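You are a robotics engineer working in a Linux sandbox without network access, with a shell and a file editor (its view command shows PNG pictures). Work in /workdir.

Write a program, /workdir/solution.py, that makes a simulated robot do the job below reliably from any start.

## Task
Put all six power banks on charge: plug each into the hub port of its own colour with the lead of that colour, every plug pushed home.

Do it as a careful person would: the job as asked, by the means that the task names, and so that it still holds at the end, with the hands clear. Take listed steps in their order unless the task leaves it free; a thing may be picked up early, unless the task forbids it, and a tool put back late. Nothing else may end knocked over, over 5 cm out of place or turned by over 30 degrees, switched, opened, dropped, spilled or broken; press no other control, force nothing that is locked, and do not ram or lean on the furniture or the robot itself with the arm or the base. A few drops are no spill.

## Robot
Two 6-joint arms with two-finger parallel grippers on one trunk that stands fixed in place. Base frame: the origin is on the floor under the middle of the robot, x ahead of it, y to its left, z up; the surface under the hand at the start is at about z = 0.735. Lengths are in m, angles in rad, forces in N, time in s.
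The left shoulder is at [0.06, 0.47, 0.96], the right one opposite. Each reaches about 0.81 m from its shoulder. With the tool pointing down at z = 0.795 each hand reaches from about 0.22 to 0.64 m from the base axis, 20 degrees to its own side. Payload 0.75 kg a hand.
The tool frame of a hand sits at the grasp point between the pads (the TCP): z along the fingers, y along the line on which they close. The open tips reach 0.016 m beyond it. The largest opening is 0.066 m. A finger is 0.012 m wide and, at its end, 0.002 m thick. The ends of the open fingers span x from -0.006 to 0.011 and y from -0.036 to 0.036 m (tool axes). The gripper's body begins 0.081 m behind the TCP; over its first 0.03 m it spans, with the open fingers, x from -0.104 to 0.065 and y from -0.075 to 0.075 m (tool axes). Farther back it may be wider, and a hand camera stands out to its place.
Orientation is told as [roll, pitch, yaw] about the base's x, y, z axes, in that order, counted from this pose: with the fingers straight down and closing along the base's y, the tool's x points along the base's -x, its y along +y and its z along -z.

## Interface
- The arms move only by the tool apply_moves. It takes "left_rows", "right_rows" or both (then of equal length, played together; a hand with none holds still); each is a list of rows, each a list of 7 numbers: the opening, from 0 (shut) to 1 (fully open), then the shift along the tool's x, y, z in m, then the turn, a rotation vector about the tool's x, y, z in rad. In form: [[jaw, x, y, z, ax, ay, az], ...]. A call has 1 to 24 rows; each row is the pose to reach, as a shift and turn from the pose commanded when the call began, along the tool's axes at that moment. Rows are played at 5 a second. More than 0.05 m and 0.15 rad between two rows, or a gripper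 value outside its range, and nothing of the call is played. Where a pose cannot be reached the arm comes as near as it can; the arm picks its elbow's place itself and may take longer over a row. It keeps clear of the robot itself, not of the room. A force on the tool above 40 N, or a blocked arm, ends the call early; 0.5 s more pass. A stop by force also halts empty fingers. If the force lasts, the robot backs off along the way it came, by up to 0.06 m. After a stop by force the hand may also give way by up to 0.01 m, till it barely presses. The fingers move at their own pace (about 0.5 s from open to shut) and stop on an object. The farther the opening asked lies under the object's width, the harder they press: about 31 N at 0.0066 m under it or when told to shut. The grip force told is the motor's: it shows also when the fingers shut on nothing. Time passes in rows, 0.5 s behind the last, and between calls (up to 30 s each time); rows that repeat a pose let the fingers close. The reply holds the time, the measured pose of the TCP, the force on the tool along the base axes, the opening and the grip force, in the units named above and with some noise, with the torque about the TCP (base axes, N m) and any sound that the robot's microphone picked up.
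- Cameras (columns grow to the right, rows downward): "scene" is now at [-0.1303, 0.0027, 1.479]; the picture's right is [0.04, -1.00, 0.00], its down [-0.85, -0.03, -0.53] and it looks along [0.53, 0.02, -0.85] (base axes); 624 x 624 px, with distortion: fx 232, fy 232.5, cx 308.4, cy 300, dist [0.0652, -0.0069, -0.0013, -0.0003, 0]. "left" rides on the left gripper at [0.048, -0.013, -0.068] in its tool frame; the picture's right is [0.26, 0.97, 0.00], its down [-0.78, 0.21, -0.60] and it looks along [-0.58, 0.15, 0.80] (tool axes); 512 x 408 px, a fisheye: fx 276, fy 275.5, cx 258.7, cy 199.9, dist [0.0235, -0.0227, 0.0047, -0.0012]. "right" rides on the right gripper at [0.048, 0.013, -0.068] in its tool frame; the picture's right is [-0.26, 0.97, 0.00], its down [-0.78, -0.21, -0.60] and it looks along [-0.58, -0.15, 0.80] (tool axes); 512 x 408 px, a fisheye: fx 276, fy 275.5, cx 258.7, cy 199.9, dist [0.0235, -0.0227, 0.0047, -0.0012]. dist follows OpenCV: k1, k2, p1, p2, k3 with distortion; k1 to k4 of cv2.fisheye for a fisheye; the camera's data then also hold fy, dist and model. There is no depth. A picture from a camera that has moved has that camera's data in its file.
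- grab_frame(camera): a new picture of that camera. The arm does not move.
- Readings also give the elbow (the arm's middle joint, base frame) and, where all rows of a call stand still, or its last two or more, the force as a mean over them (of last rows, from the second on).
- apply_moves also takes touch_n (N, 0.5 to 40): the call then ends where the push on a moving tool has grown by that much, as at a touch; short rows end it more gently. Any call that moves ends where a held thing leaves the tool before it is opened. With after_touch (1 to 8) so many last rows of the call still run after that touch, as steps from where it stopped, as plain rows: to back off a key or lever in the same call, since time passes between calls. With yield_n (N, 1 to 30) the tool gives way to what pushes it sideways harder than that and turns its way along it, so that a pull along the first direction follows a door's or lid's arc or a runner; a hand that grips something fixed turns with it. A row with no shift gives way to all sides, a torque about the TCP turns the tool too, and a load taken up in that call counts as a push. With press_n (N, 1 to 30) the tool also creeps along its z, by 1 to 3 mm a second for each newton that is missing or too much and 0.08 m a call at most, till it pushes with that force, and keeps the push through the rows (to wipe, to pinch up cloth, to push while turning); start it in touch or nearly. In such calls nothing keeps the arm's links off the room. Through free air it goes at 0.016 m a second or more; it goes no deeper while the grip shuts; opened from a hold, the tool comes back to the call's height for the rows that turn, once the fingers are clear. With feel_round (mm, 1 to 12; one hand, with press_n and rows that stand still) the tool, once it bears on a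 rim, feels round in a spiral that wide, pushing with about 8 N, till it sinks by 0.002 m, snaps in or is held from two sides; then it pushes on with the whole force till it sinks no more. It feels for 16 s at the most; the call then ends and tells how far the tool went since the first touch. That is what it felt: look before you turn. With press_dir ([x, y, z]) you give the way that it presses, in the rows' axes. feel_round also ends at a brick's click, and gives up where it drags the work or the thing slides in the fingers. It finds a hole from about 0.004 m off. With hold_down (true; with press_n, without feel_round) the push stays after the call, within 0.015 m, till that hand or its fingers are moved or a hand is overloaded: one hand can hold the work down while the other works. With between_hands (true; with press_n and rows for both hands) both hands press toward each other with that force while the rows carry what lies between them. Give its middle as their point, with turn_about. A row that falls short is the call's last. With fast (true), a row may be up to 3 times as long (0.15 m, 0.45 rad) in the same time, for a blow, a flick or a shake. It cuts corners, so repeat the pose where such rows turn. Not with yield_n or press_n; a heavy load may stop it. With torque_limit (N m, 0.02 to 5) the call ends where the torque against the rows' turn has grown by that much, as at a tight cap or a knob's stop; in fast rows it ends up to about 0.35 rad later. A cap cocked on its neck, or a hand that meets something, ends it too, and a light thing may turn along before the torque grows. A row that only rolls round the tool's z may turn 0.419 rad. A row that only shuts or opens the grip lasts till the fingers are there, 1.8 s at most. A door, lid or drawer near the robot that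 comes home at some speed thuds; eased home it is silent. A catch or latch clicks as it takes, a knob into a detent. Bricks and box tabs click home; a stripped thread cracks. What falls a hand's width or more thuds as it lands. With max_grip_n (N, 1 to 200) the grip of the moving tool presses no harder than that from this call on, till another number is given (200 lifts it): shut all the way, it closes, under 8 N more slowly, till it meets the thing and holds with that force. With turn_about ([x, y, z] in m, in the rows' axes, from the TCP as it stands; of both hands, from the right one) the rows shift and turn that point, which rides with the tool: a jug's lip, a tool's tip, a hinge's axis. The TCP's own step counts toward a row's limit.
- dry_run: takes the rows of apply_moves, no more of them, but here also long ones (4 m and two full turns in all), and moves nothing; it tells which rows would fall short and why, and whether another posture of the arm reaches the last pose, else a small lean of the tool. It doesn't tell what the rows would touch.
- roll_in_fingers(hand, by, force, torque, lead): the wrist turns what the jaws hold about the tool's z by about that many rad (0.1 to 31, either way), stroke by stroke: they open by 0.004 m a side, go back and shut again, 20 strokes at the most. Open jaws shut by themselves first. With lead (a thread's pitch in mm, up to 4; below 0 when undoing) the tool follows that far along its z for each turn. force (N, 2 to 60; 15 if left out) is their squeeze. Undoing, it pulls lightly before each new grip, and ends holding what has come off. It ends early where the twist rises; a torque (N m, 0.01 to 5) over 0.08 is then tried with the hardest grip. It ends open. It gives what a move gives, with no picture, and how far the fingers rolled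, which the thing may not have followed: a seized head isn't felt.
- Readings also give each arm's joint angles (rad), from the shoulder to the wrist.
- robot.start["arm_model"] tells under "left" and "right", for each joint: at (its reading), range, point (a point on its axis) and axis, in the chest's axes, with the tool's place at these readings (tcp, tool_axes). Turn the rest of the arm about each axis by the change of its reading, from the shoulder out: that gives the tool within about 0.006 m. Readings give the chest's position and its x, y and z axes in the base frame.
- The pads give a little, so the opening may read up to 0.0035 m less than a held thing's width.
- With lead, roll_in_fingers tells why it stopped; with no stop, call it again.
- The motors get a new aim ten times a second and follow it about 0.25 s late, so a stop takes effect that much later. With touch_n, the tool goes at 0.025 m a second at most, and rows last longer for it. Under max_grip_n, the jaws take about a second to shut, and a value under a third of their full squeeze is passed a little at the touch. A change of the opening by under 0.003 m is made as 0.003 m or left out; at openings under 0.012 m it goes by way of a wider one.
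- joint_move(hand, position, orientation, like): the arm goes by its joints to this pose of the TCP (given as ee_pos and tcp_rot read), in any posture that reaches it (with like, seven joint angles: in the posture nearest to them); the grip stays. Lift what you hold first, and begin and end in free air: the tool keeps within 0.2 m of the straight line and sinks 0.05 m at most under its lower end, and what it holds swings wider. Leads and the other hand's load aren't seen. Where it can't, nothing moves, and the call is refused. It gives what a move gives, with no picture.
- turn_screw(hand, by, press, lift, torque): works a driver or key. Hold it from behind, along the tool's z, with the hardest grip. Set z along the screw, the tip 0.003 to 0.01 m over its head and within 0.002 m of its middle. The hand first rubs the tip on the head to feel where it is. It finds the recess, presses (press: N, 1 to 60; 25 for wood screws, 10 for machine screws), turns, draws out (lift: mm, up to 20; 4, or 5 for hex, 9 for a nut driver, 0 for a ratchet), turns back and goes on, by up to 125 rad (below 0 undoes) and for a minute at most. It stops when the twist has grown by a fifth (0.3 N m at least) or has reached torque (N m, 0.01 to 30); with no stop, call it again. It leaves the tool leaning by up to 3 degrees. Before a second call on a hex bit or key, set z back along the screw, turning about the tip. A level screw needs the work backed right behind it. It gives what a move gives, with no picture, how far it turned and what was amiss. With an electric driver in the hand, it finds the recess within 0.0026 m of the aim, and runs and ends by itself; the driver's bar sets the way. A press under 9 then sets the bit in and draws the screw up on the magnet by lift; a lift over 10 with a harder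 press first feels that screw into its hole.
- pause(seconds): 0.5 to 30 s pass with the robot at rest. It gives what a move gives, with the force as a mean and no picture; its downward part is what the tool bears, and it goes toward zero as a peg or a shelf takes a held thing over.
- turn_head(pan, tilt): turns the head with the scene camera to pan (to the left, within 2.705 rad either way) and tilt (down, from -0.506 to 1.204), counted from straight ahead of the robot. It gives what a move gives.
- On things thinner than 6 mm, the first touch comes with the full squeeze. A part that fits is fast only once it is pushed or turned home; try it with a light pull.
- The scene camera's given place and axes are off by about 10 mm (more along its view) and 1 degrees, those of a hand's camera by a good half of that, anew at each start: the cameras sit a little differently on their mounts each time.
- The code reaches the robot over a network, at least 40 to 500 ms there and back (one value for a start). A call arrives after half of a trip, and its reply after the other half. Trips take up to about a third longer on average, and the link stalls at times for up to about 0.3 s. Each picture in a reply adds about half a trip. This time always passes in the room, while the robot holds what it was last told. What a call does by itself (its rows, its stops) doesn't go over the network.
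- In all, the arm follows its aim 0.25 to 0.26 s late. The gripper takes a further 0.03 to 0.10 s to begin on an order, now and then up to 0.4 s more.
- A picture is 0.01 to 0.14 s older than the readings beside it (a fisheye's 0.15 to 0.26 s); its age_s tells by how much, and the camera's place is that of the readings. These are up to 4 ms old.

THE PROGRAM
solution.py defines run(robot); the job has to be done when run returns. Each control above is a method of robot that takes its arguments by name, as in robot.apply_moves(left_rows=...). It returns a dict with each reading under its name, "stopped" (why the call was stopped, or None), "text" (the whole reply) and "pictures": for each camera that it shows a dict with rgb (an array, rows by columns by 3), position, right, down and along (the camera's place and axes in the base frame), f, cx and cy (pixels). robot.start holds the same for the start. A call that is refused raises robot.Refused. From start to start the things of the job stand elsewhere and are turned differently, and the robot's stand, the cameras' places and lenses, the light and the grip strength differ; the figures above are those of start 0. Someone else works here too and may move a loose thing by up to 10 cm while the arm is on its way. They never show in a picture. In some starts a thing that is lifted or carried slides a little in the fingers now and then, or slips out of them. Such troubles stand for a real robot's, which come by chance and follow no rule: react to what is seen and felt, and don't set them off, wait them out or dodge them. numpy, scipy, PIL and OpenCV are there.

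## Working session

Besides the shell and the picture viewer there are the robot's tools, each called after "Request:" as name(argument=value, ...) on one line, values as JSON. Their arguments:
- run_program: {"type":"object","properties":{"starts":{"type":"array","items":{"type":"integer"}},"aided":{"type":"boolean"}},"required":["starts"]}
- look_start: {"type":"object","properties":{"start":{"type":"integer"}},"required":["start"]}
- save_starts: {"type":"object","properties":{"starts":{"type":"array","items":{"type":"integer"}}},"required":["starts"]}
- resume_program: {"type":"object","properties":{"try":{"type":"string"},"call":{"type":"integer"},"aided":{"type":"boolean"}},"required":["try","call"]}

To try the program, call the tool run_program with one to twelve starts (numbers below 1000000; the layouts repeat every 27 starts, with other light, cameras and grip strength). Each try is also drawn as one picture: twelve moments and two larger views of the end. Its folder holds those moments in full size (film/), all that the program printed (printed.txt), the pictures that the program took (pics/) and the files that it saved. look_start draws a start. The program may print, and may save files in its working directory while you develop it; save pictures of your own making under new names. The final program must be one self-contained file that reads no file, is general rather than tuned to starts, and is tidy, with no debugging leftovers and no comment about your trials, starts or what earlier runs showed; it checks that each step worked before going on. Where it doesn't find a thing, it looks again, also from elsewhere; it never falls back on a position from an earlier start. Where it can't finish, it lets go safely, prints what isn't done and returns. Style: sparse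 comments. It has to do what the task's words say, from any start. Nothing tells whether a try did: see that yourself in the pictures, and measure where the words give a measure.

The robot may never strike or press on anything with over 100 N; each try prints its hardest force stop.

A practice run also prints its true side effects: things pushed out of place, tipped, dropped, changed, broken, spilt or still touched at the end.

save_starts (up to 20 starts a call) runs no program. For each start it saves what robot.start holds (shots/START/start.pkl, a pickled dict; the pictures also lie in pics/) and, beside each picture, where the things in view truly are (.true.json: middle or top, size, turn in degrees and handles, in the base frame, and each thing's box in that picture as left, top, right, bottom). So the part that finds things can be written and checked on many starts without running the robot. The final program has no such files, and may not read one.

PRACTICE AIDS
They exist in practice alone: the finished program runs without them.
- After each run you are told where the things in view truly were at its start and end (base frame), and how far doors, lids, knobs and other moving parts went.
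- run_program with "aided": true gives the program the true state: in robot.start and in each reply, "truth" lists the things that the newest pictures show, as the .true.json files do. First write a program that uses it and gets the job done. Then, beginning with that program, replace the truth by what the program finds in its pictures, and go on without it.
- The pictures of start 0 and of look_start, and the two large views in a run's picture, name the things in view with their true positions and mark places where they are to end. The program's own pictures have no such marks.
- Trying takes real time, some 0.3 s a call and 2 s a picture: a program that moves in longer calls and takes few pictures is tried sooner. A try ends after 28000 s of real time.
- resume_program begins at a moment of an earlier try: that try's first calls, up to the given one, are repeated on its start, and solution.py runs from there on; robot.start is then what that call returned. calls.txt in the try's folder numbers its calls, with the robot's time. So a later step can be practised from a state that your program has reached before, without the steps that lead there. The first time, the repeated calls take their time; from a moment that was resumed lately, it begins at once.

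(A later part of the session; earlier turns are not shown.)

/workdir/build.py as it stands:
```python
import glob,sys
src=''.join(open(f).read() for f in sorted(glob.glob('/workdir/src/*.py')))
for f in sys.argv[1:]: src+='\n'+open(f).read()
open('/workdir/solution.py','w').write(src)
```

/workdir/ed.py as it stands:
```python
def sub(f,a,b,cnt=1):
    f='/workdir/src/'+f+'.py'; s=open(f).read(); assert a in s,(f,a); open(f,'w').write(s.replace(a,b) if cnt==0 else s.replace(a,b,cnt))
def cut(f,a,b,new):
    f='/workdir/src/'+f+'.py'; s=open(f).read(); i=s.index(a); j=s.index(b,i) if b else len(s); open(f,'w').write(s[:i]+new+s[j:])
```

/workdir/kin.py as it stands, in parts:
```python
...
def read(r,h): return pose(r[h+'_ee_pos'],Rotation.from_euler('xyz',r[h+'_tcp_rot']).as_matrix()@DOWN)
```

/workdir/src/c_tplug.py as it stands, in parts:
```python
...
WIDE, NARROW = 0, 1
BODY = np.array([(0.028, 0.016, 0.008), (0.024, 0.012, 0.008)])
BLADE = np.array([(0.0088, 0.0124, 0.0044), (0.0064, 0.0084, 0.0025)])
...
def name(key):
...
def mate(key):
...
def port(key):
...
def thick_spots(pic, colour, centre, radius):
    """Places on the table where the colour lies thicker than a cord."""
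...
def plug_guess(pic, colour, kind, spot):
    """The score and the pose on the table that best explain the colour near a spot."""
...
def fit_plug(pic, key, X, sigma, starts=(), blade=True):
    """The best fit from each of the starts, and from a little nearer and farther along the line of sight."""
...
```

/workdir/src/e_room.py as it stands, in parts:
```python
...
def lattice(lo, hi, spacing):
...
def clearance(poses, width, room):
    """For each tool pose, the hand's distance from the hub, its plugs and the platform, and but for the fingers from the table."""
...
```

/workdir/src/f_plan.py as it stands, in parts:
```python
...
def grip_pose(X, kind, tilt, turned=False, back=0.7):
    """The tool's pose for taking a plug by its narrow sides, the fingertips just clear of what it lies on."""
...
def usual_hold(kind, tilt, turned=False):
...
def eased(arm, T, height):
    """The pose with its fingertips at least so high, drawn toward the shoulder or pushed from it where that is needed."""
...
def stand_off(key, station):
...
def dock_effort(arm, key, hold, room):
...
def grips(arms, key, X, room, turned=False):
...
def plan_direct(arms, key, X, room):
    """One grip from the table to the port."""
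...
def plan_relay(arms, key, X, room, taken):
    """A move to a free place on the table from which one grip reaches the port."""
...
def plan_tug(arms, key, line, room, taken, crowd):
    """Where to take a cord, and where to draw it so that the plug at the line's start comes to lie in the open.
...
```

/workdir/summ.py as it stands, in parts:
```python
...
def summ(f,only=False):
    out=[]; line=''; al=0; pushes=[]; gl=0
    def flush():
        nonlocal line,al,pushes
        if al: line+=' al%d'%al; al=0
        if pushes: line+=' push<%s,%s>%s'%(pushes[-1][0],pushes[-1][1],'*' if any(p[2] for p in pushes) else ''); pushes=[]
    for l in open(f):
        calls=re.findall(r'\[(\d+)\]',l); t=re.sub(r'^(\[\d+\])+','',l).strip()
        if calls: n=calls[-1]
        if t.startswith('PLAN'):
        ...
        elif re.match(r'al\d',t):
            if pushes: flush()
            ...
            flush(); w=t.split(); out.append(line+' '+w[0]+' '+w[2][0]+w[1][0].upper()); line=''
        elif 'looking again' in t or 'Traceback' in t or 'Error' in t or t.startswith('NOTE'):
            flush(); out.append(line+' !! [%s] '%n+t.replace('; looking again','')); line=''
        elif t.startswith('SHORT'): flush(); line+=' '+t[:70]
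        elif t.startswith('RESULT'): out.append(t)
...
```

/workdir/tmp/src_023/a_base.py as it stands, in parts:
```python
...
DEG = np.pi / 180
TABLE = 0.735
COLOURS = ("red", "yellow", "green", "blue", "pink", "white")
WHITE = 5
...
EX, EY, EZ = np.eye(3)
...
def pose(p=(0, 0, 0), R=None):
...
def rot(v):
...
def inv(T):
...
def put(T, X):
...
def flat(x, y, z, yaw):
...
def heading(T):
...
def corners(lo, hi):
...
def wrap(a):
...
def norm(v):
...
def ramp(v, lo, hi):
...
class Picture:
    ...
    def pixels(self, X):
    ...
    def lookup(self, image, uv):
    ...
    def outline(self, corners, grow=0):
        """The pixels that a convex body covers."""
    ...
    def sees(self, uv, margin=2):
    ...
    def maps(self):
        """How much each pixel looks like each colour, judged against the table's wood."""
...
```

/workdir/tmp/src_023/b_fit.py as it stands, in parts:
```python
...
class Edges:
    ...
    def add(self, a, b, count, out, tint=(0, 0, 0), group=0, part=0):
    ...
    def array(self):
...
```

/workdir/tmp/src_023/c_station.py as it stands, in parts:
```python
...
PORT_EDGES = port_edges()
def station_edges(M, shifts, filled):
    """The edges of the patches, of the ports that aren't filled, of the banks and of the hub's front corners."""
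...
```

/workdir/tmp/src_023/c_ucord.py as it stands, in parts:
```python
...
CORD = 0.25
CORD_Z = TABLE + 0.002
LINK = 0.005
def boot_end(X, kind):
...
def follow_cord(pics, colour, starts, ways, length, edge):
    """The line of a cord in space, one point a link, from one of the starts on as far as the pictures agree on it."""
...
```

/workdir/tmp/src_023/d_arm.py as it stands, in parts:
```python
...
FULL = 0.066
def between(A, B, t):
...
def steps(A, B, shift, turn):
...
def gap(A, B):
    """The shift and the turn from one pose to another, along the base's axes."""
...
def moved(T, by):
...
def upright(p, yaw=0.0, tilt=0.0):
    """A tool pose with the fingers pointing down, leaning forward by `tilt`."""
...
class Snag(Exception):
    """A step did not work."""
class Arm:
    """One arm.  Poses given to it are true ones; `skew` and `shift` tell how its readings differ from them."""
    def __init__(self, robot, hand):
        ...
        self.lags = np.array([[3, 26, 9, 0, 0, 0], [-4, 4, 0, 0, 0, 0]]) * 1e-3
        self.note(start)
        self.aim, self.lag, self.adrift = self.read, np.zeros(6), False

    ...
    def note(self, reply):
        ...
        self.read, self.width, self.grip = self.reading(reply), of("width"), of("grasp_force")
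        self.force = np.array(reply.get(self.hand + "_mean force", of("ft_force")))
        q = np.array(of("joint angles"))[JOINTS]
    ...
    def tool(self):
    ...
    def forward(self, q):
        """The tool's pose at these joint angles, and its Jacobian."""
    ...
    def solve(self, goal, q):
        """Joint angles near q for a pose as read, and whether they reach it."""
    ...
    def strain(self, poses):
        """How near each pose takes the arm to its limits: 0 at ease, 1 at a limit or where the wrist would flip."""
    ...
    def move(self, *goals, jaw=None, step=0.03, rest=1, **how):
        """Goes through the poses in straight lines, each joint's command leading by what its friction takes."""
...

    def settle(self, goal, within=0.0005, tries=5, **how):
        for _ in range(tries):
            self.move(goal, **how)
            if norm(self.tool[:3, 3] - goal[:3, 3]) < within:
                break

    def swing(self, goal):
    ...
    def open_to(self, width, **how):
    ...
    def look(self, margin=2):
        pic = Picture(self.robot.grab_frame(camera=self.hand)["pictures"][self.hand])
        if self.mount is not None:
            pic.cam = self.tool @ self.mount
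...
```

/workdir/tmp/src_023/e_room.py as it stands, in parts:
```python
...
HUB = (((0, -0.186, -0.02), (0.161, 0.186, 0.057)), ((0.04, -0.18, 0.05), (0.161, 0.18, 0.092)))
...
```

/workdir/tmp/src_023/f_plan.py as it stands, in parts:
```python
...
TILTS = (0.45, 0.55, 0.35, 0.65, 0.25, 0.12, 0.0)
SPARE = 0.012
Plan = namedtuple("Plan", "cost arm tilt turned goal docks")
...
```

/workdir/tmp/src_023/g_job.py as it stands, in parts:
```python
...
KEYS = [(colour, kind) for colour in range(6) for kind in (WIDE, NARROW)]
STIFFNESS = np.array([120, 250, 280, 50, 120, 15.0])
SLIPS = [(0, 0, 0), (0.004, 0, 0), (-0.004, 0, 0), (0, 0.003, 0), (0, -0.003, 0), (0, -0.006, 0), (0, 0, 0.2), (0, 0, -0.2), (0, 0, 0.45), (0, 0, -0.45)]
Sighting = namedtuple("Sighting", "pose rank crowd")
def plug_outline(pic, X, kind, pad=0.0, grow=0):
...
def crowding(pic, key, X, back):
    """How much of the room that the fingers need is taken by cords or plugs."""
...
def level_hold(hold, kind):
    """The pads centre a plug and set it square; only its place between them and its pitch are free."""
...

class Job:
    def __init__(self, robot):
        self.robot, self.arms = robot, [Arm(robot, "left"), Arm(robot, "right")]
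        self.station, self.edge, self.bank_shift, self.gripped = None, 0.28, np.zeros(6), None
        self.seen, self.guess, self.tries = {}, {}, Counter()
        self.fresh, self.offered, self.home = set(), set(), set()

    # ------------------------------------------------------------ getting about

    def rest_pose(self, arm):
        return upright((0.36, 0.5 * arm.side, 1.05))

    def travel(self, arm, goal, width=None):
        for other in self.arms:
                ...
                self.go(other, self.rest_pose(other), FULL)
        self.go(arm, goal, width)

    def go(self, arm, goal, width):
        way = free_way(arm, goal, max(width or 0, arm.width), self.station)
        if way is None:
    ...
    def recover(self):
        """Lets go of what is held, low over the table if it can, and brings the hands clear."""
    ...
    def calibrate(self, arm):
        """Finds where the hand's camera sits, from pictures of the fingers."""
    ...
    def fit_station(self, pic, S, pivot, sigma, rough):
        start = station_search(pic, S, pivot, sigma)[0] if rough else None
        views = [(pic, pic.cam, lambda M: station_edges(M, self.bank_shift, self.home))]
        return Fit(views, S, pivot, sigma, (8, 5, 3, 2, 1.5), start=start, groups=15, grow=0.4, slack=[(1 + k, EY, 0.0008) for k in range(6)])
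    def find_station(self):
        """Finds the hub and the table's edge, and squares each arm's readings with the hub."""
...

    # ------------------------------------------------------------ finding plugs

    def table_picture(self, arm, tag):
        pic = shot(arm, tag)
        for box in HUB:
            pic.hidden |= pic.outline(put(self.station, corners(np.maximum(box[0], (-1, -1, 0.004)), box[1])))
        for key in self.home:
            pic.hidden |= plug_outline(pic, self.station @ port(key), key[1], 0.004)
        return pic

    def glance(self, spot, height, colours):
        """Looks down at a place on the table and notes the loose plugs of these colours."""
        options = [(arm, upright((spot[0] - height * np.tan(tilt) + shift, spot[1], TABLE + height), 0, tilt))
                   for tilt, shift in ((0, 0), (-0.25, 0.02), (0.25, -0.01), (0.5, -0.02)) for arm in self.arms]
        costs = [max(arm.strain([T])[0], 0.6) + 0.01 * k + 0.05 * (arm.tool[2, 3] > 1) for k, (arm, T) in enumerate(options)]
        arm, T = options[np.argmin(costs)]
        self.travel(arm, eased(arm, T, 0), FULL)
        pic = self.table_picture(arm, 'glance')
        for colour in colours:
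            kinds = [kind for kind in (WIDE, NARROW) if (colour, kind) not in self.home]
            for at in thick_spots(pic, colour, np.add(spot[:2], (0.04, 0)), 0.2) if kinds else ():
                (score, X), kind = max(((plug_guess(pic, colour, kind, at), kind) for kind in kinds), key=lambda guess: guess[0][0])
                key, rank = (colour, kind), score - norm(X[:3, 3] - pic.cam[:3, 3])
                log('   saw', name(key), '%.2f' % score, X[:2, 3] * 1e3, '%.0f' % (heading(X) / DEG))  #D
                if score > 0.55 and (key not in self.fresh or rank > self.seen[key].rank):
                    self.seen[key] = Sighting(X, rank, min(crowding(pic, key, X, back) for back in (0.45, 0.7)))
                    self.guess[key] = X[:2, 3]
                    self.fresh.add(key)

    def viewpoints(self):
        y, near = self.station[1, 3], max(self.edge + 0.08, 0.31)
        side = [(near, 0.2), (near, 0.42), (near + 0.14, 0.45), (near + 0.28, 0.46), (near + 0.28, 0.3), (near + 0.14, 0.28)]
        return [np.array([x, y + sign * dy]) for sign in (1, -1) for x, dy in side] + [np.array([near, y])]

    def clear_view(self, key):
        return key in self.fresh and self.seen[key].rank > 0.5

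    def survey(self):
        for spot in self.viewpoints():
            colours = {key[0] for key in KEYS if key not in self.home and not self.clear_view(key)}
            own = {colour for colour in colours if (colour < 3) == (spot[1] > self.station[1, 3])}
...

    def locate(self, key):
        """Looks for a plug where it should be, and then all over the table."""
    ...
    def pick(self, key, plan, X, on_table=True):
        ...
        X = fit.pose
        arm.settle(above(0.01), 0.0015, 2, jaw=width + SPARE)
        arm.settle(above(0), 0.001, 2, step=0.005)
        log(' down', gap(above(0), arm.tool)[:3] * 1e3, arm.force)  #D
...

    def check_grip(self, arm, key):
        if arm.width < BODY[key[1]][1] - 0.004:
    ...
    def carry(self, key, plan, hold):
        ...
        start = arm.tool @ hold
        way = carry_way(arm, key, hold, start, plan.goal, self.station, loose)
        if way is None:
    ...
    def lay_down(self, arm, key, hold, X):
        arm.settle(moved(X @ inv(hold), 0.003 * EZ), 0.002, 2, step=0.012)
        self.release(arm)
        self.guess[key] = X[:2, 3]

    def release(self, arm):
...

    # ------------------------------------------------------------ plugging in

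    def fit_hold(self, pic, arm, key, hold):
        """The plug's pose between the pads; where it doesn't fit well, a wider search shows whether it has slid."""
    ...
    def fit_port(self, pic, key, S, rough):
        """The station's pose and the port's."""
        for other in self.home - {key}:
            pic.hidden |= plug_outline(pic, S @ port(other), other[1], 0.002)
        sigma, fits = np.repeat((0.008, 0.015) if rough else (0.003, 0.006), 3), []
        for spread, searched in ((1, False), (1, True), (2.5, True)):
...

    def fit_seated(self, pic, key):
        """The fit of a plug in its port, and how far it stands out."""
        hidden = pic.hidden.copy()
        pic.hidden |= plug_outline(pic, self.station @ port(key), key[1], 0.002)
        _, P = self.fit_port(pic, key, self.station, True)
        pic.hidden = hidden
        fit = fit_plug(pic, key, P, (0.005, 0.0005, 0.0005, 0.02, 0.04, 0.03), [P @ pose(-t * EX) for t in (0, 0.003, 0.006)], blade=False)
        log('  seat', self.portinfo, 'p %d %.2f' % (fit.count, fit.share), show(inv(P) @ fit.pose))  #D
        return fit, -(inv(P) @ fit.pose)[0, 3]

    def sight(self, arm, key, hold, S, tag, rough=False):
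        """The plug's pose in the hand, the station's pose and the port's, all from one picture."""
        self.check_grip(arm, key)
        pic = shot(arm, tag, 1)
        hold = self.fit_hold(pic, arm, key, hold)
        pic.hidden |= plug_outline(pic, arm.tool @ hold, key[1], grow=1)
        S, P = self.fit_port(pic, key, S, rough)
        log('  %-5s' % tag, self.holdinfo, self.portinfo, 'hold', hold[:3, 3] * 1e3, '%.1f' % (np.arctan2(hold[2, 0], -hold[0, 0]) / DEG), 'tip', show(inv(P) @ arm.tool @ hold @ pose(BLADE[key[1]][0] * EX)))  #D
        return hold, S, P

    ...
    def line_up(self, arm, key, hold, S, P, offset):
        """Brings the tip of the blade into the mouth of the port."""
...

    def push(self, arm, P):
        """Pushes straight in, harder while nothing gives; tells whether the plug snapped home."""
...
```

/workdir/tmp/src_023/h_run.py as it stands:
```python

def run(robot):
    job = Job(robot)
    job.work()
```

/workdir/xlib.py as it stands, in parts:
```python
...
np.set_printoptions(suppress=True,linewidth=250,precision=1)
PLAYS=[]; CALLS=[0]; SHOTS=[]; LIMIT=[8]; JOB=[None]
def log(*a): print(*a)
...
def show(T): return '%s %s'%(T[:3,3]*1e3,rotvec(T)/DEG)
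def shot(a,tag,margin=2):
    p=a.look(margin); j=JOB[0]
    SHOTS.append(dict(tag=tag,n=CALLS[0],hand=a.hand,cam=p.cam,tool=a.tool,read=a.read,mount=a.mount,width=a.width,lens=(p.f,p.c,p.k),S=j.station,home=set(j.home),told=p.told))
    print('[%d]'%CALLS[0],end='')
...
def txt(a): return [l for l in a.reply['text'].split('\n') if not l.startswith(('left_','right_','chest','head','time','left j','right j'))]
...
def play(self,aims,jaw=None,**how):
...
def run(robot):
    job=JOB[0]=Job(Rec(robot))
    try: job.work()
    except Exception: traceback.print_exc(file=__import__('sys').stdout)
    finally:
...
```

```bash
cd /workdir; python3 - <<'E'
from ed import *
sub('d_arm','''        self.note(start)
        self.aim, self.lag, self.adrift''','''        self.snaps = 0
        self.note(start)
        self.aim, self.lag, self.adrift''')
sub('d_arm','''        self.force = np.array(reply.get(''','''        self.snaps += "snap" in reply.get("text", "")
        self.force = np.array(reply.get(''')
sub('d_arm','''        pic = Picture(self.robot.grab_frame(camera=self.hand)["pictures"][self.hand])
''','''        reply = self.robot.grab_frame(camera=self.hand)
        self.snaps += "snap" in reply["text"]
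        pic = Picture(reply["pictures"][self.hand])
''')
s=open('src/g_job.py').read()
head=s[:s.index('class Job:')].replace('STIFFNESS = np.array([120, 250, 280, 50, 120, 15.0])','STIFFNESS = np.array([72, 240, 225, 58, 124, 10.0])\nFORCES = (1.5, 4, 7, 9.5, 12, 14, 16, 18, 20, 22)')
def part(a,b): return s[s.index(a):s.index(b)]
body='''class Job:
    def __init__(self, robot):
        self.robot, self.arms = robot, [Arm(robot, "left"), Arm(robot, "right")]
        self.station, self.edge, self.bank_shift, self.gripped = None, 0.28, np.zeros(6), None
        self.seen, self.fresh, self.guess, self.hint, self.last = {}, set(), {}, {}, None
        self.offered, self.home = set(), set()
        self.tries, self.fails, self.pushes, self.tugs = Counter(), Counter(), Counter(), Counter()

    def room(self, but=None):
        return Room(self.station, (self.home | self.offered) - {but}, self.edge)

'''+part('    # ------------------------------------------------------------ getting about','    # ------------------------------------------------------------ finding plugs').replace('arm.width), self.station)','arm.width), self.room(but))').replace('def travel(self, arm, goal, width=None):','def travel(self, arm, goal, width, but=None):').replace('self.go(arm, goal, width)','self.go(arm, goal, width, but)').replace('def go(self, arm, goal, width):','def go(self, arm, goal, width, but=None):').replace('max(width or 0, arm.width)','max(width, arm.width)')+'''    # ------------------------------------------------------------ finding plugs

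    def hide_plugs(self, pic, S, keys, pad):
        for key in keys:
            pic.hidden |= plug_outline(pic, S @ port(key), key[1], pad)

    def hide_hub(self, pic):
        for box in HUB:
            pic.hidden |= pic.outline(put(self.station, corners(np.maximum(box[0], (-1, -1, 0.004)), box[1])))
        self.hide_plugs(pic, self.station, self.room().plugs, 0.004)

    def anchor(self, pic):
        """Corrects a picture's camera pose by the hub, where enough of the hub is in view."""
        hidden = pic.hidden.copy()
        self.hide_plugs(pic, self.station, self.room().plugs, 0.002)
        if pic.sees(pic.pixels(put(self.station, PORT_EDGES[:, :3]))).sum() > 40:
            fit = self.fit_station(pic, self.station, pose(pic.cam[:3, 3]), np.repeat((0.007, 0.03), 3), True)
            if fit.share > 0.7 and fit.count > 50:
                pic.cam = SHOTS[-1]['cam'] = self.station @ inv(fit.pose) @ pic.cam
        pic.hidden = hidden

    def view(self, spot, height, tag):
        """A picture of a place on the table, from above."""
        options = [(arm, upright((spot[0] - height * np.tan(tilt) + shift, spot[1], TABLE + height), 0, tilt))
                   for tilt, shift in ((0, 0), (-0.25, 0.02), (0.25, -0.01), (0.5, -0.02)) for arm in self.arms]
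        costs = [max(arm.strain([T])[0], 0.6) + 0.01 * k + 0.05 * (arm.tool[2, 3] > 1) + (clearance([T], FULL, self.room())[0] < 0.015)
                 for k, (arm, T) in enumerate(options)]
        arm, T = options[np.argmin(costs)]
        self.travel(arm, eased(arm, T, 0), FULL)
        pic = shot(arm, tag)
        self.anchor(pic)
        return pic

    def glance(self, spot, height, colours):
        """Looks at a place and notes the loose plugs of these colours."""
        pic = self.view(spot, height, 'glance')
        self.hide_hub(pic)
        for colour in colours:
            kinds = [kind for kind in (WIDE, NARROW) if (colour, kind) not in self.room().plugs]
            for at in thick_spots(pic, colour, np.add(spot[:2], (0.04, 0)), 0.2) if kinds else ():
                (score, X), kind = max(((plug_guess(pic, colour, kind, at), kind) for kind in kinds), key=lambda guess: guess[0][0])
                key, rank = (colour, kind), score - norm(X[:3, 3] - pic.cam[:3, 3])
                log('   saw', name(key), '%.2f' % score, X[:2, 3] * 1e3, '%.0f' % (heading(X) / DEG))  #D
                self.hint[colour] = max(self.hint.get(colour, (-1,)), (rank, *at))
                if score > 0.55 and (key not in self.fresh or rank > self.seen[key].rank):
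                    self.seen[key] = Sighting(X, rank, min(crowding(pic, key, X, back) for back in (0.45, 0.7)))
                    self.guess[key] = X[:2, 3]
                    self.fresh.add(key)

'''+part('    def viewpoints(','    def locate(')+'''    def locate(self, keys):
        """Looks for a lead's loose plugs where the first of them should be, and then all over the table."""
        key = keys[0]
        self.fresh -= set(keys)
        self.hint.pop(key[0], None)
        guess = self.guess.get(key, put(self.station, (0, 0.3 if key[0] < 3 else -0.3, 0))[:2])
        spots = sorted(self.viewpoints(), key=lambda spot: norm(spot - guess))
        if len(keys) == 1:
            spots = [spot for spot in spots if norm(spot - (self.station @ port(mate(key)))[:2, 3]) < CORD + 0.05]
        for k, spot in enumerate([guess] + spots):
            self.glance(spot, 0.17 if k else 0.14, {key[0]})
            if self.clear_view(key) or (k >= 2 and self.fresh & set(keys)):
                break
        for key in set(keys) - self.fresh:
            self.seen.pop(key, None)

    # ------------------------------------------------------------ choosing the next step

    def loose(self, colour):
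        """A lead's plugs that aren't home, the one to begin with first: the inner one, if the fingers have room at it."""
        def cost(key):
            if key not in self.seen:
                return 1
            here, there = (put(inv(self.station) @ self.seen.get(k, self.seen[key]).pose, -0.02 * EX) for k in (key, mate(key)))
            outer = (here[1] - there[1]) * (1 if colour < 3 else -1) > 0
            return 0.12 * outer - 0.2 * (key == self.last) + self.trouble(key)
        return sorted((key for key in KEYS if key[0] == colour and key not in self.home), key=cost)

    def trouble(self, key):
        blocked = not any(grips(self.arms, key, self.seen[key].pose, self.room()))
        return 0.3 * blocked + 0.3 * ramp(self.seen[key].crowd, 0.02, 0.15) + 0.1 * self.fails[key]

    def next_lead(self):
        """A lead that is begun is finished first; then comes the lead nearest to the hub's front."""
        def cost(colour):
            keys = self.loose(colour)
            later = 0.4 * (self.tries[colour] // 5)
            if len(keys) == 1 or keys[0] == self.last:
                return later - 0.5
            if keys[0] not in self.seen:
                return later + 0.8
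            x, y, _ = np.mean([put(inv(self.station) @ self.seen[key].pose, -0.02 * EX) for key in keys if key in self.seen], 0)
            return later + np.hypot(x + 0.1, y) + self.trouble(keys[0])
        return min((colour for colour in range(6) if self.loose(colour) and self.tries[colour] < 25), key=cost, default=None)

    def taken(self, key):
        """Points on the table where other leads lie."""
        points, plugs = [np.full((1, 3), 9.0)], self.room().plugs
        for other in KEYS:
            if other in plugs and mate(other) in plugs:
                points.append(put(self.station @ port(other), lattice((-0.13 - port(other)[0, 3], -0.01, 0), (0, 0.01, 0), 0.015)))
            elif other in self.seen and other not in plugs and other != key:
                points.append(put(self.seen[other].pose, np.outer(np.arange(0.01, -0.14 if other[0] != key[0] else -0.04, -0.01), EX)))
        return np.vstack(points)

    def plan(self, key):
        X = self.seen[key].pose
        direct = plan_direct(self.arms, key, X, self.room())
        if direct and direct.cost < 1.2:
            return direct
        relay = plan_relay(self.arms, key, X, self.room(), self.taken(key))
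        return relay if relay and (not direct or relay.cost + 0.3 < direct.cost) else direct

    # ------------------------------------------------------------ taking and carrying

    def pick(self, key, plan, X, on_table=True):
        """Takes a plug and tells its pose in the tool's axes."""
        arm, (colour, kind), back = plan.arm, key, 0.7
        width = BODY[kind][1]
        above = lambda height: moved(grip_pose(X, kind, plan.tilt, plan.turned, back), height * EZ)
        wide = 0.04 if clearance([above(0.012)], 0.04, self.room(key))[0] > 0.008 else width + SPARE
        self.travel(arm, above(0.018) @ pose(-0.032 * EZ), wide, key)
        pic = shot(arm, 'mid')
        if on_table:
            self.hide_plugs(pic, self.station, self.room().plugs, 0.004)
            starts = [X] + [plug_guess(pic, colour, kind, at)[1] for at in thick_spots(pic, colour, put(X, -0.012 * EX), 0.035)]
            fits = [fit_plug(pic, key, start, (0.004, 0.004, 0.006, 0.05, 0.07, 0.08)) for start in starts if abs(wrap(heading(start) - heading(X))) < 0.3]
            fit = max(fits, key=lambda fit: fit.merit)
        else:
            fit = self.fit_seated(pic, key)[0]
        log(' mid %.2f %d' % (fit.share, fit.count), show(fit.pose))  #D
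        if fit.share < 0.55 or fit.count < 20:
            raise Snag(f"the {name(key)} is not where it was")
        X = fit.pose
        if on_table:
            back = min((0.7, 0.55, 0.4, 0.82), key=lambda back: crowding(pic, key, X, back) + 0.03 * abs(back - 0.7))
        arm.move(above(0.024), above(0.012))
        fit = fit_plug(shot(arm, 'near'), key, X, (0.003, 0.003, 0.003, 0.04, 0.05, 0.04))
        log(' near %.2f %d' % (fit.share, fit.count), show(fit.pose), back)  #D
        if fit.share < 0.5:
            raise Snag(f"lost sight of the {name(key)}")
        X = fit.pose
        arm.settle(above(0.01), 0.0015, 2, jaw=width + SPARE)
        arm.settle(above(0), 0.001, 2, step=0.005)
        log(' down', gap(above(0), arm.tool)[:3] * 1e3, arm.force)  #D
        fit = fit_plug(shot(arm, 'open'), key, X, (0.0012, 0.001, 0.001, 0.02, 0.02, 0.02))
        hold = inv(arm.tool) @ (fit.pose if fit.share > 0.55 else X)
        arm.open_to(0)
        log(' open %.2f %d' % (fit.share, fit.count), show(hold), 'width', arm.width, arm.grip)  #D
        if not -0.003 < arm.width - width < 0.0003:
            raise Snag(f"missed the {name(key)}")
        self.gripped = level_hold(hold, kind)
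        return self.gripped

'''+part('    def check_grip(','    # ------------------------------------------------------------ plugging in').replace('plan.goal, self.station, loose)','plan.goal, self.room())').replace('''        arm.settle(moved(X @ inv(hold), 0.003 * EZ), 0.002, 2, step=0.012)
''','''        arm.settle(moved(X @ inv(hold), 0.003 * EZ), 0.002, 2, step=0.012)
        self.offered.discard(key)
''')+'''    def find_cord(self, key):
        """Pictures of a lead, its cord's line from this plug's end on, and how many points at the start are only guessed."""
        colour, kind = key
        from_mate = mate(key) in self.home and (key not in self.fresh or self.tugs[key] % 2)
        if from_mate or key in self.fresh:
            X = self.station @ port(mate(key)) if from_mate else self.seen[key].pose
            starts, ways = [boot_end(X, 1 - kind if from_mate else kind)], [-X[:3, 0]]
            spot = (starts[0] + 0.04 * ways[0])[:2]
        elif colour in self.hint:
            spot = np.array(self.hint[colour][1:])
            ways = [rot(a * EZ)[0] for a in np.arange(24) * 15 * DEG]
            starts = [np.r_[spot, CORD_Z] + 0.015 * way for way in ways]
        else:
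            raise Snag(f"did not find the {name(key)}")
        pics = [self.view(spot + shift, 0.17, 'cord') for shift in ((0.02, 0.06), (0.05, 0), (0.02, -0.06), (-0.03, 0))]
        line = follow_cord(pics, colour, starts, ways, CORD if from_mate else CORD / 2, self.edge)
        log('  cord', 'from mate' * from_mate, len(line), put(inv(self.station), line[::5]).round(3).tolist())  #D
        if len(line) < 8:
            raise Snag(f"could not follow the {COLOURS[colour]} cord")
        if not from_mate:
            return pics, line, 0
        guessed = round(CORD / LINK) + 1 - len(line)
        return pics, np.r_[line, line[-1] + np.outer(np.arange(1, guessed + 1), (line[-1] - line[-4]) * (1, 1, 0) / 3)][::-1], guessed

    def tug(self, key):
        """Draws a plug that can't be gripped out into the open, by its cord."""
        self.tugs[key] += 1
        pics, line, guessed = self.find_cord(key)
        crowd = cord_crowding(pics, line) + np.random.default_rng(self.tugs[key]).random(len(line)) * min(0.3 * (self.tugs[key] - 1), 1)
        crowd[:guessed + 1] = np.inf
        plan = plan_tug(self.arms, key, line, self.room(), self.taken(key), crowd)
        if plan is None:
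            raise Snag(f"found no grip on the {COLOURS[key[0]]} cord")
        arm, i, way = plan
        log('TUG', name(key), arm.hand, i, show(inv(self.station) @ way[0]), 'by', (way[-1] - way[0])[:3, 3] * 1e3)  #D
        self.travel(arm, moved(way[0], 0.03 * EZ), 0.024)
        pic, across, shifts = shot(arm, 'hover'), way[0][:3, 1], np.arange(-0.014, 0.0141, 0.001)
        shown = pic.lookup(pic.maps[key[0]], pic.pixels(line[i - 2:i + 3] + shifts[:, None, None] * across)).mean(1)
        k = (gaussian_filter1d(shown, 1.5) - 15 * abs(shifts)).argmax()
        if shown[k] < 0.4:
            raise Snag(f"the {COLOURS[key[0]]} cord is not where it was")
        way = [moved(T, shifts[k] * across) for T in way]
        arm.settle(moved(way[0], 0.015 * EZ), 0.002, 2, jaw=0.02)
        arm.move(way[0], step=0.005)
        arm.open_to(0)
        log('  tug shift %.0f width %.1f' % (shifts[k] * 1e3, arm.width * 1e3), gap(way[0], arm.tool)[:3] * 1e3, arm.force)  #D
        if arm.width < 0.0008:
            raise Snag(f"missed the {COLOURS[key[0]]} cord")
        arm.move(*way[1:], step=0.006, touch_n=22)
        shot(arm, 'tugged')  #D
        self.release(arm)
        self.guess[key] = line[0, :2] + (way[-1] - way[0])[:2, 3]
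        self.fails[key] = 0

    # ------------------------------------------------------------ plugging in

'''+part('    def fit_hold(','    def fit_seated(').replace('''        for other in self.home - {key}:
            pic.hidden |= plug_outline(pic, S @ port(other), other[1], 0.002)
''','''        self.hide_plugs(pic, S, self.room(key).plugs, 0.002)
''')+'''    def fit_seated(self, pic, key):
        """The fit of a plug in its port, and how far it stands out."""
        hidden = pic.hidden.copy()
        self.hide_plugs(pic, self.station, [key], 0.003)
        S, P = self.fit_port(pic, key, self.station, True)
        self.follow_hub(S, key)
        others = cv2.erode((np.delete(pic.maps, [key[0], WHITE], 0).max(0) > 0.5).astype(np.uint8), np.ones((3, 3)))
        pic.hidden = hidden | (cv2.dilate(others, np.ones((7, 7))) > 0)
        fit = fit_plug(pic, key, P, (0.005, 0.0005, 0.0005, 0.02, 0.04, 0.03), [P @ pose(-t * EX) for t in (0, 0.003, 0.006)], blade=False)
        log('  seat', self.portinfo, 'p %d %.2f' % (fit.count, fit.share), show(inv(P) @ fit.pose))  #D
        return fit, -(inv(P) @ fit.pose)[0, 3]

    def follow_hub(self, S, key):
        """Shifts the station's pose toward a new sight of it; small differences are mostly the arm's own error."""
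        old, new = self.station @ port(key), S @ port(key)
        T = between(old, new, 0.25 + 0.6 * ramp(norm(gap(old, new)[:2]), 0.005, 0.015))
        self.station = flat(*T[:2, 3], TABLE + port(key)[2, 3], heading(T)) @ inv(port(key))

'''+part('    def sight(','    def push(')+'''    def push(self, arm, key, P, depth):
        """Pushes straight in, harder while nothing gives; tells whether the plug snapped home.

        Toward the hub's ends the push also bears down, which keeps the hub from sliding round.
        """
        axis, start, lag, J, snaps = P[:3, 0], arm.read, arm.lag, arm.forward(arm.q)[1], arm.snaps
        lever, bearing = start[:3, :3] @ (0.013 * EZ), 7 * ramp(abs(port(key)[1, 3]), 0.03, 0.11)
        stage, gone = 0, 0.0

        def press(force, lead):
            q = arm.solve(moved(start, (gone + lead) * axis), arm.q)[0]
            wrench = force * axis - bearing * ramp(force, 8, 16) * EZ
            aim = arm.forward(q - lag + J.T @ np.r_[wrench, np.cross(lever, wrench)] / STIFFNESS)[0]
            arm.play(steps(arm.aim, aim, 0.004, 1) + [aim] * 2)

        while stage < len(FORCES) and arm.snaps == snaps and depth + gone < BLADE[key[1]][0] + 0.008:
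            if FORCES[stage] > 10 and depth + gone < 0.002:
                break
            press(FORCES[stage], 0.0005)
            shift = put(arm.read, 0.013 * EZ) - put(start, 0.013 * EZ)
            log('   push %.1f' % FORCES[stage], shift @ P[:3, :3] * 1e3, 'F', arm.force @ P[:3, :3], *txt(arm))  #D
            stage += shift @ axis - gone < 0.0012
            gone = shift @ axis
        press(-1, 0)
        self.pushes[key] += 2 if arm.snaps > snaps else stage == len(FORCES)
        return arm.snaps > snaps

    def press_home(self, arm, key, hold, S, P):
        """Pushes till the plug snaps in, three times at most; tells whether the blade has entered."""
        depth = put(inv(P) @ arm.tool @ hold, BLADE[key[1]][0] * EX)[0]
        for _ in range(3):
            if self.push(arm, key, P, depth):
                return True
            hold, S, P = self.sight(arm, key, hold, S, 'end', True)
            depth = put(inv(P) @ arm.tool @ hold, BLADE[key[1]][0] * EX)[0]
            if depth < 0.002 or depth > BLADE[key[1]][0] - 0.001:
                break
        return depth > 0.002

    def dock(self, arm, key, hold):
        """Puts a held plug into its port and lets go; if it won't enter, it is laid down in front of the hub."""
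        hold, S, P = self.sight(arm, key, hold, self.station, 'entry', True)
        self.offered.add(key)
        self.pushes[key] = 0
        try:
            arm.move(stand_off(key, S) @ inv(hold), step=0.012)
            hold, S, P = self.sight(arm, key, hold, S, 'down', True)
            for offset in ((0, 0), (0, 0), (0, 0.0012), (0, -0.0012)):
                hold, S, P = self.line_up(arm, key, hold, S, P, np.array(offset))
                if self.press_home(arm, key, hold, S, P):
                    return self.release(arm)
                arm.move(stand_off(key, S) @ inv(hold), step=0.004)
            raise Snag(f"the {name(key)} did not go in")
        except Snag:
            if arm.width > 0.005:
                X = S @ flat(-0.06, port(key)[1, 3], BODY[key[1]][2] / 2, 0)
                arm.move(stand_off(key, S) @ inv(hold), moved(X, port(key)[2, 3] * EZ) @ inv(hold), step=0.008)
                self.lay_down(arm, key, hold, X)
            raise

    def port_plan(self, key):
        options = [(dock_effort(arm, key, usual_hold(key[1], tilt), self.room(key)) + (tilt - 0.45) ** 2, arm, tilt) for arm in self.arms for tilt in TILTS]
        cost, arm, tilt = min(options, key=lambda option: option[0])
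        return Plan(cost, arm, tilt, False, None, True)

    def inspect(self, key, arm=None):
        """Looks at a port and notes whether its plug is home; tells the plug's pose if it is only part of the way in."""
        plan, X, pushed = self.port_plan(key), None, self.pushes[key] >= 2
        for view in ([None] if arm else []) + [(0.075 - 0.03 * key[1], 0), (0.04, 0.012), (0.04, -0.012), (0.02, 0)]:
            if view:
                arm, at = plan.arm, self.station @ port(key) @ pose(view[1] * EY)
                self.travel(arm, moved(grip_pose(at, key[1], plan.tilt), view[0] * EZ), 0.04, key)
            else:
                arm.open_to(0.04)
            fit, out = self.fit_seated(shot(arm, 'seat'), key)
            if fit.share > 0.55 and fit.count > 12:
                if pushed and out < 0.0018:
                    self.home.add(key)
                    self.offered.discard(key)
                    return None
                X, pushed = fit.pose, pushed and X is None
                if not pushed:
                    break
        self.home.discard(key)
        (self.offered.discard if X is None else self.offered.add)(key)
        self.guess[key] = put(self.station, (-0.05, port(key)[1, 3], 0))[:2]
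        self.pushes[key] = min(self.pushes[key], 1)
        return X

    # ------------------------------------------------------------ the whole

    def bring(self, key, plan):
        """Takes a plug from the table to its port, or to a place on the way."""
        log('PLAN', name(key), 'cost %.2f' % plan.cost, plan.arm.hand, plan.tilt, plan.turned, 'dock' if plan.docks else show(inv(self.station) @ plan.goal), 'from', show(inv(self.station) @ self.seen[key].pose))  #D
        self.last = key
        self.fails[key] += 1
        hold = self.pick(key, plan, self.seen[key].pose)
        self.carry(key, plan, hold)
        self.fails[key] = 0
        if plan.docks:
            self.dock(plan.arm, key, hold)
            self.inspect(key, plan.arm)
        else:
            self.lay_down(plan.arm, key, hold, plan.goal)

    def step(self, colour):
        """Brings a lead a step nearer to being plugged in."""
        for key in ((colour, WIDE), (colour, NARROW)):
            X = self.inspect(key) if key in self.offered or (key in self.home and self.fails[mate(key)]) else None
            if X is not None:
                log('AGAIN', name(key))  #D
                self.last, plan = key, self.port_plan(key)
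                self.press_home(plan.arm, key, *self.sight(plan.arm, key, self.pick(key, plan, X, False), self.station, 'again', True))
                self.release(plan.arm)
                self.inspect(key, plan.arm)
                return
        if self.loose(colour):
            self.locate(self.loose(colour))
            keys = self.loose(colour)
            for key in keys:
                plan = self.plan(key) if key in self.fresh and self.fails[key] < 2 else None
                if plan:
                    return self.bring(key, plan)
            self.last = keys[self.tries[colour] % len(keys)]
            self.fails[self.last] += 1
            self.tug(self.last)

    def attempt(self, action, *args):
        try:
            action(*args)
            return True
        except (Snag, self.robot.Refused) as trouble:
            print(f"{trouble}; trying again")
            self.recover()
            return False

    def set_up(self):
        for arm in self.arms:
            arm.move(self.rest_pose(arm))
        for arm in self.arms:
            if arm.mount is None:
                self.calibrate(arm)
        self.find_station()
        self.survey()

    def work(self):
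        if not any(self.attempt(self.set_up) for _ in range(3)):
            return
        while self.next_lead() is not None:
            while (colour := self.next_lead()) is not None:
                self.tries[colour] += 1
                if self.attempt(self.step, colour):
                    log('HOME' if self.last in self.home else 'STEP', name(self.last), CALLS[0])  #D
                if sum(self.tries.values()) > len(self.home) + LIMIT[0]: return  #D
            for key in sorted(self.home):
                any(self.attempt(self.inspect, key) for _ in range(2))
            log('CHECKED', len(self.home), CALLS[0])  #D

    def finish(self):
        self.recover()
        for arm in self.arms:
            self.attempt(self.go, arm, self.rest_pose(arm), FULL)
'''
open('src/g_job.py','w').write(head+body)
open('src/c_ucord.py','a').write('''

def cord_crowding(pics, line):
    """For each point of a cord, a cost for what else lies where the fingers would go, and for not being seen."""
    across = np.cross(np.gradient(line, axis=0), EZ)
    across /= np.linalg.norm(across, axis=1, keepdims=True) + 1e-9
    beside = line[:, None] + np.r_[-0.014:-0.0055:0.001, 0.006:0.0145:0.001][:, None] * across[:, None]
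    busy = np.mean([pic.lookup(pic.maps.max(0), pic.pixels(beside)).mean(1) + 0.1 * ~pic.sees(pic.pixels(line)) for pic in pics], 0)
    return 8 * gaussian_filter1d(busy, 1.5)
''')
sub('d_arm','''            if norm(self.tool[:3, 3] - goal[:3, 3]) < within:
                break
''','''            miss = norm(self.tool[:3, 3] - goal[:3, 3])
            if miss < within:
                break
            if miss > blocked:
                raise Snag(f"something is in the way of the {self.hand} hand")
''')
sub('d_arm','def settle(self, goal, within=0.0005, tries=5, **how):\n        for _ in range(tries):','def settle(self, goal, within, blocked=1.0, **how):\n        for _ in range(2):')
sub('g_job','arm.settle(above(0.01), 0.0015, 2, jaw','arm.settle(above(0.01), 0.0015, 0.008, jaw')
sub('g_job','arm.settle(above(0), 0.001, 2, step','arm.settle(above(0), 0.001, 0.007, step')
sub('g_job','0.003 * EZ), 0.002, 2, step','0.003 * EZ), 0.002, step')
sub('g_job','0.015 * EZ), 0.002, 2, jaw','0.015 * EZ), 0.002, 0.008, jaw')
sub('g_job','station_edges(M, self.bank_shift, self.home)','station_edges(M, self.bank_shift, self.home)')
open('src/h_run.py','w').write('''

def run(robot):
    job = Job(robot)
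    job.work()
    job.finish()
    missing = [name(key) for key in KEYS if key not in job.home]
    print("Not plugged in: " + ", ".join(missing) if missing else "All six power banks are on charge.")
''')
s=open('xlib.py').read().replace('    try: job.work()\n','    try: job.work(); job.finish()\n').replace('LIMIT=[8]','LIMIT=[14]').replace("home=set(j.home),","home=set(j.home),offered=set(j.offered),"); open('xlib.py','w').write(s)
s=open('summ.py').read().replace("'looking again' in t","'ing again' in t").replace("t.replace('; looking again','')","t.replace('; trying again','')").replace("        elif t.startswith('SHORT')","        elif t.startswith(('TUG','AGAIN')): w=t.split(); line+='[%s] %s %s%s %s'%(n,w[0],w[2][0],w[1][0].upper(),' '.join(w[4:6]))\n        elif t.startswith('tug'): line+=' '+' '.join(t.split()[1:5])\n        elif t.startswith('CHECKED'): out.append(line+' '+t); line=''\n        elif t.startswith('SHORT')"); open('summ.py','w').write(s)
s=open('t_plan.py').read(); open('t_plan.py','w').write(s)
E
grep -n "station" src/g_job.py | grep -n "self.station is\|go(" ; sed -n '/def go/,/def recover/p' src/g_job.py; python3 -m pyflakes --version 2>/dev/null; python3 build.py xlib.py; python3 -c "import solution"; time python3 t_plan.py
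```

```text
    def go(self, arm, goal, width, but=None):
        way = free_way(arm, goal, max(width, arm.width), self.room(but))
        if way is None:
            raise Snag("found no way for the hand")
        if arm.tool[2, 3] < TABLE + 0.11 and len(way) > 1:
            arm.move(way.pop(0), rest=0)
        arm.move(*way, jaw=width, step=0.04)

    def recover(self):
0 r:L 0.00 c1.0 | y:L 0.45 c0.0 | g:L 0.25 c0.2 | b:R* 0.25 c0.8 | p:R 0.45 c0.4 1.1s
1 r:L 0.65 c1.1 | y:L 0.55 c0.1 | g:L* 0.25 c1.0 | b:R* 0.00 c1.0 | p:R 0.35 c0.0 2.8s
2 r:L 0.45 c0.0 | y:L* 0.65 c1.8 | g:L* 0.12 c1.3 | b:R 0.12 c0.3 | p:R 0.12 c0.5 2.1s
3 r:L 0.55 c0.1 | y:L 0.65 c0.4 | g:L 0.65 c0.7 | b:R 0.25 c0.1 | p:R 0.12 c0.6 0.1s
4 r:L 0.00 c0.6 | y:L 0.45 c0.0 | g:L 0.12 c0.5 | b:R 0.00 c1.2 | p:R 0.25 c0.1 1.6s
5 r:L 0.12 c0.5 | y:L* 0.00 c1.0 | g:L 0.65 c1.0 | b:R 0.55 c0.1 | p:R 0.45 c0.0 0.9s
6 r:L 0.45 c0.0 | y:L 0.55 c0.1 | g:L 0.65 c1.4 | b:R 0.45 c0.0 | p:R 0.45 c0.0 1.5s
7 r:L 0.45 c0.0 | y:L* 0.45 c1.4 | g:L 0.55 c0.9 | b:R 0.00 c1.1 | p:R 0.25 c0.1 1.3s
8 r:L 0.35 c0.0 | y:L 0.12 c0.3 | g:L 0.25 c0.7 | b:R* 0.25 c0.7 | p:R 0.35 c0.6 1.4s
9 r:L 0.25 c0.1 | y:L 0.45 c0.0 | g:L 0.55 c0.3 | b:R* 0.00 c1.3 | p:R 0.00 c1.1 1.3s
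10 r:L 0.55 c0.1 | y:L 0.45 c0.0 | g:L 0.55 c0.0 | b:R* 0.25 c0.8 | p:R 0.55 c0.4 1.4s
11 r:L 0.45 c0.4 | y:L* 0.25 c0.1 | g:L* 0.35 c0.9 | b:R 0.25 c0.1 | p:R 0.25 c0.1 2.4s
12 r:NONE | y:L 0.45 c0.3 | g:L 0.25 c0.3 | b:R* 0.35 c0.8 | p:R 0.55 c0.7 2.1s
13 r:L 0.45 c0.0 | y:L 0.35 c0.8 | g:L* 0.00 c0.8 | b:R 0.25 c0.2 | p:R 0.25 c0.1 1.1s
14 r:L 0.35 c0.2 | y:L 0.55 c0.0 | g:L* 0.25 c0.9 | b:R 0.00 c0.7 | p:R 0.12 c0.3 1.1s
15 r:L 0.45 c0.3 | y:R 0.45 c0.2 | g:L* 0.25 c1.2 | b:R 0.12 c0.3 | p:R 0.35 c0.1 1.1s
16 r:L 0.65 c0.3 | y:NONE | g:L* 0.25 c0.9 | b:R 0.35 c0.0 | p:R 0.45 c0.4 1.5s
17 r:L 0.25 c0.2 | y:L 0.55 c0.1 | g:L 0.25 c0.7 | b:R 0.45 c0.3 | p:R 0.12 c0.3 0.1s
18 r:L 0.25 c0.1 | y:NONE | g:L 0.45 c0.6 | b:R 0.55 c0.2 | p:R 0.35 c0.0 0.7s
19 r:L 0.45 c0.0 | y:L* 0.00 c1.8 | g:L* 0.25 c1.1 | b:NONE | p:R 0.00 c0.7 2.6s
20 r:L 0.00 c1.1 | y:L 0.45 c0.0 | g:L 0.35 c0.2 | b:R* 0.35 c0.8 | p:R 0.55 c0.3 1.2s
21 r:L 0.45 c0.0 | y:L 0.55 c0.0 | g:L 0.45 c1.1 | b:R 0.35 c0.7 | p:R 0.25 c0.3 0.1s
22 r:L 0.45 c0.7 | y:R 0.45 c0.0 | g:L* 0.35 c1.1 | b:R 0.00 c1.0 | p:R 0.25 c0.1 1.1s
23 r:L 0.45 c0.0 | y:L 0.35 c0.4 | g:L 0.65 c0.8 | b:R 0.45 c0.7 | p:R 0.25 c0.1 0.1s
24 r:L 0.25 c0.1 | y:R 0.45 c0.0 | g:L* 0.25 c0.6 | b:R 0.12 c0.3 | p:R 0.25 c0.1 1.4s
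25 r:L 0.45 c0.0 | y:L 0.35 c0.3 | g:L 0.35 c1.0 | b:R 0.00 c1.2 | p:R 0.35 c0.1 1.4s
26 r:L 0.35 c0.0 | y:L 0.35 c0.1 | g:L 0.35 c0.1 | b:R 0.55 c0.5 | p:R 0.25 c0.1 0.1s
real	0m34.409s
user	0m56.864s
sys	0m2.138s
```

```bash
cd /workdir; python3 - <<'E'
from ed import *
sub('g_job',"""                pic.cam = SHOTS[-1]['cam'] = self.station @ inv(fit.pose) @ pic.cam
""","""                pic.cam = self.station @ inv(fit.pose) @ pic.cam
                SHOTS[-1]['cam'] = pic.cam  #D
""")
E
cat > lint.py <<'E'
import ast,builtins,sys
src=open(sys.argv[1] if len(sys.argv)>1 else 'solution.py').read(); t=ast.parse(src)
defined=set(dir(builtins)); used={}; attrs={}; defs=set()
for n in ast.walk(t):
    if isinstance(n,(ast.FunctionDef,ast.ClassDef)): defined.add(n.name); defs.add(n.name)
    elif isinstance(n,ast.arg): defined.add(n.arg)
    elif isinstance(n,ast.Name):
        if isinstance(n.ctx,ast.Store): defined.add(n.id)
        else: used.setdefault(n.id,n.lineno)
    elif isinstance(n,ast.alias): defined.add((n.asname or n.name).split('.')[0])
    elif isinstance(n,ast.ExceptHandler) and n.name: defined.add(n.name)
    elif isinstance(n,ast.Attribute): attrs.setdefault(n.attr,set()).add(type(n.ctx).__name__)
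print('undefined',{k:v for k,v in used.items() if k not in defined})
top={x.id for n in t.body if isinstance(n,ast.Assign) for tg in n.targets for x in ast.walk(tg) if isinstance(x,ast.Name)}
print('unused',[d for d in defs|top if d not in used and d not in attrs and not d.startswith('__')])
print('set only',[a for a,c in attrs.items() if c=={'Store'}])
import symtable
def walk(tb,glob):
    for s in tb.get_symbols():
        if s.is_global() and s.is_referenced() and s.get_name() not in glob: print('no global',s.get_name(),'in',tb.get_name())
    for c in tb.get_children(): walk(c,glob)
tb=symtable.symtable(src,'s','exec'); walk(tb,{s.get_name() for s in tb.get_symbols() if s.is_assigned() or s.is_imported() or s.is_namespace()}|set(dir(builtins)))
selfattrs={n.attr for n in ast.walk(t) if isinstance(n,ast.Attribute) and isinstance(n.value,ast.Name) and n.value.id in('self','arm','job','pic')}
print('no attr',[a for a in selfattrs if 'Store' not in attrs[a] and a not in defs])
E
python3 build.py xlib.py; python3 lint.py
```

```text
undefined {}
unused ['rays', 'MM', 'run']
set only ['used', 'x']
no attr []
```

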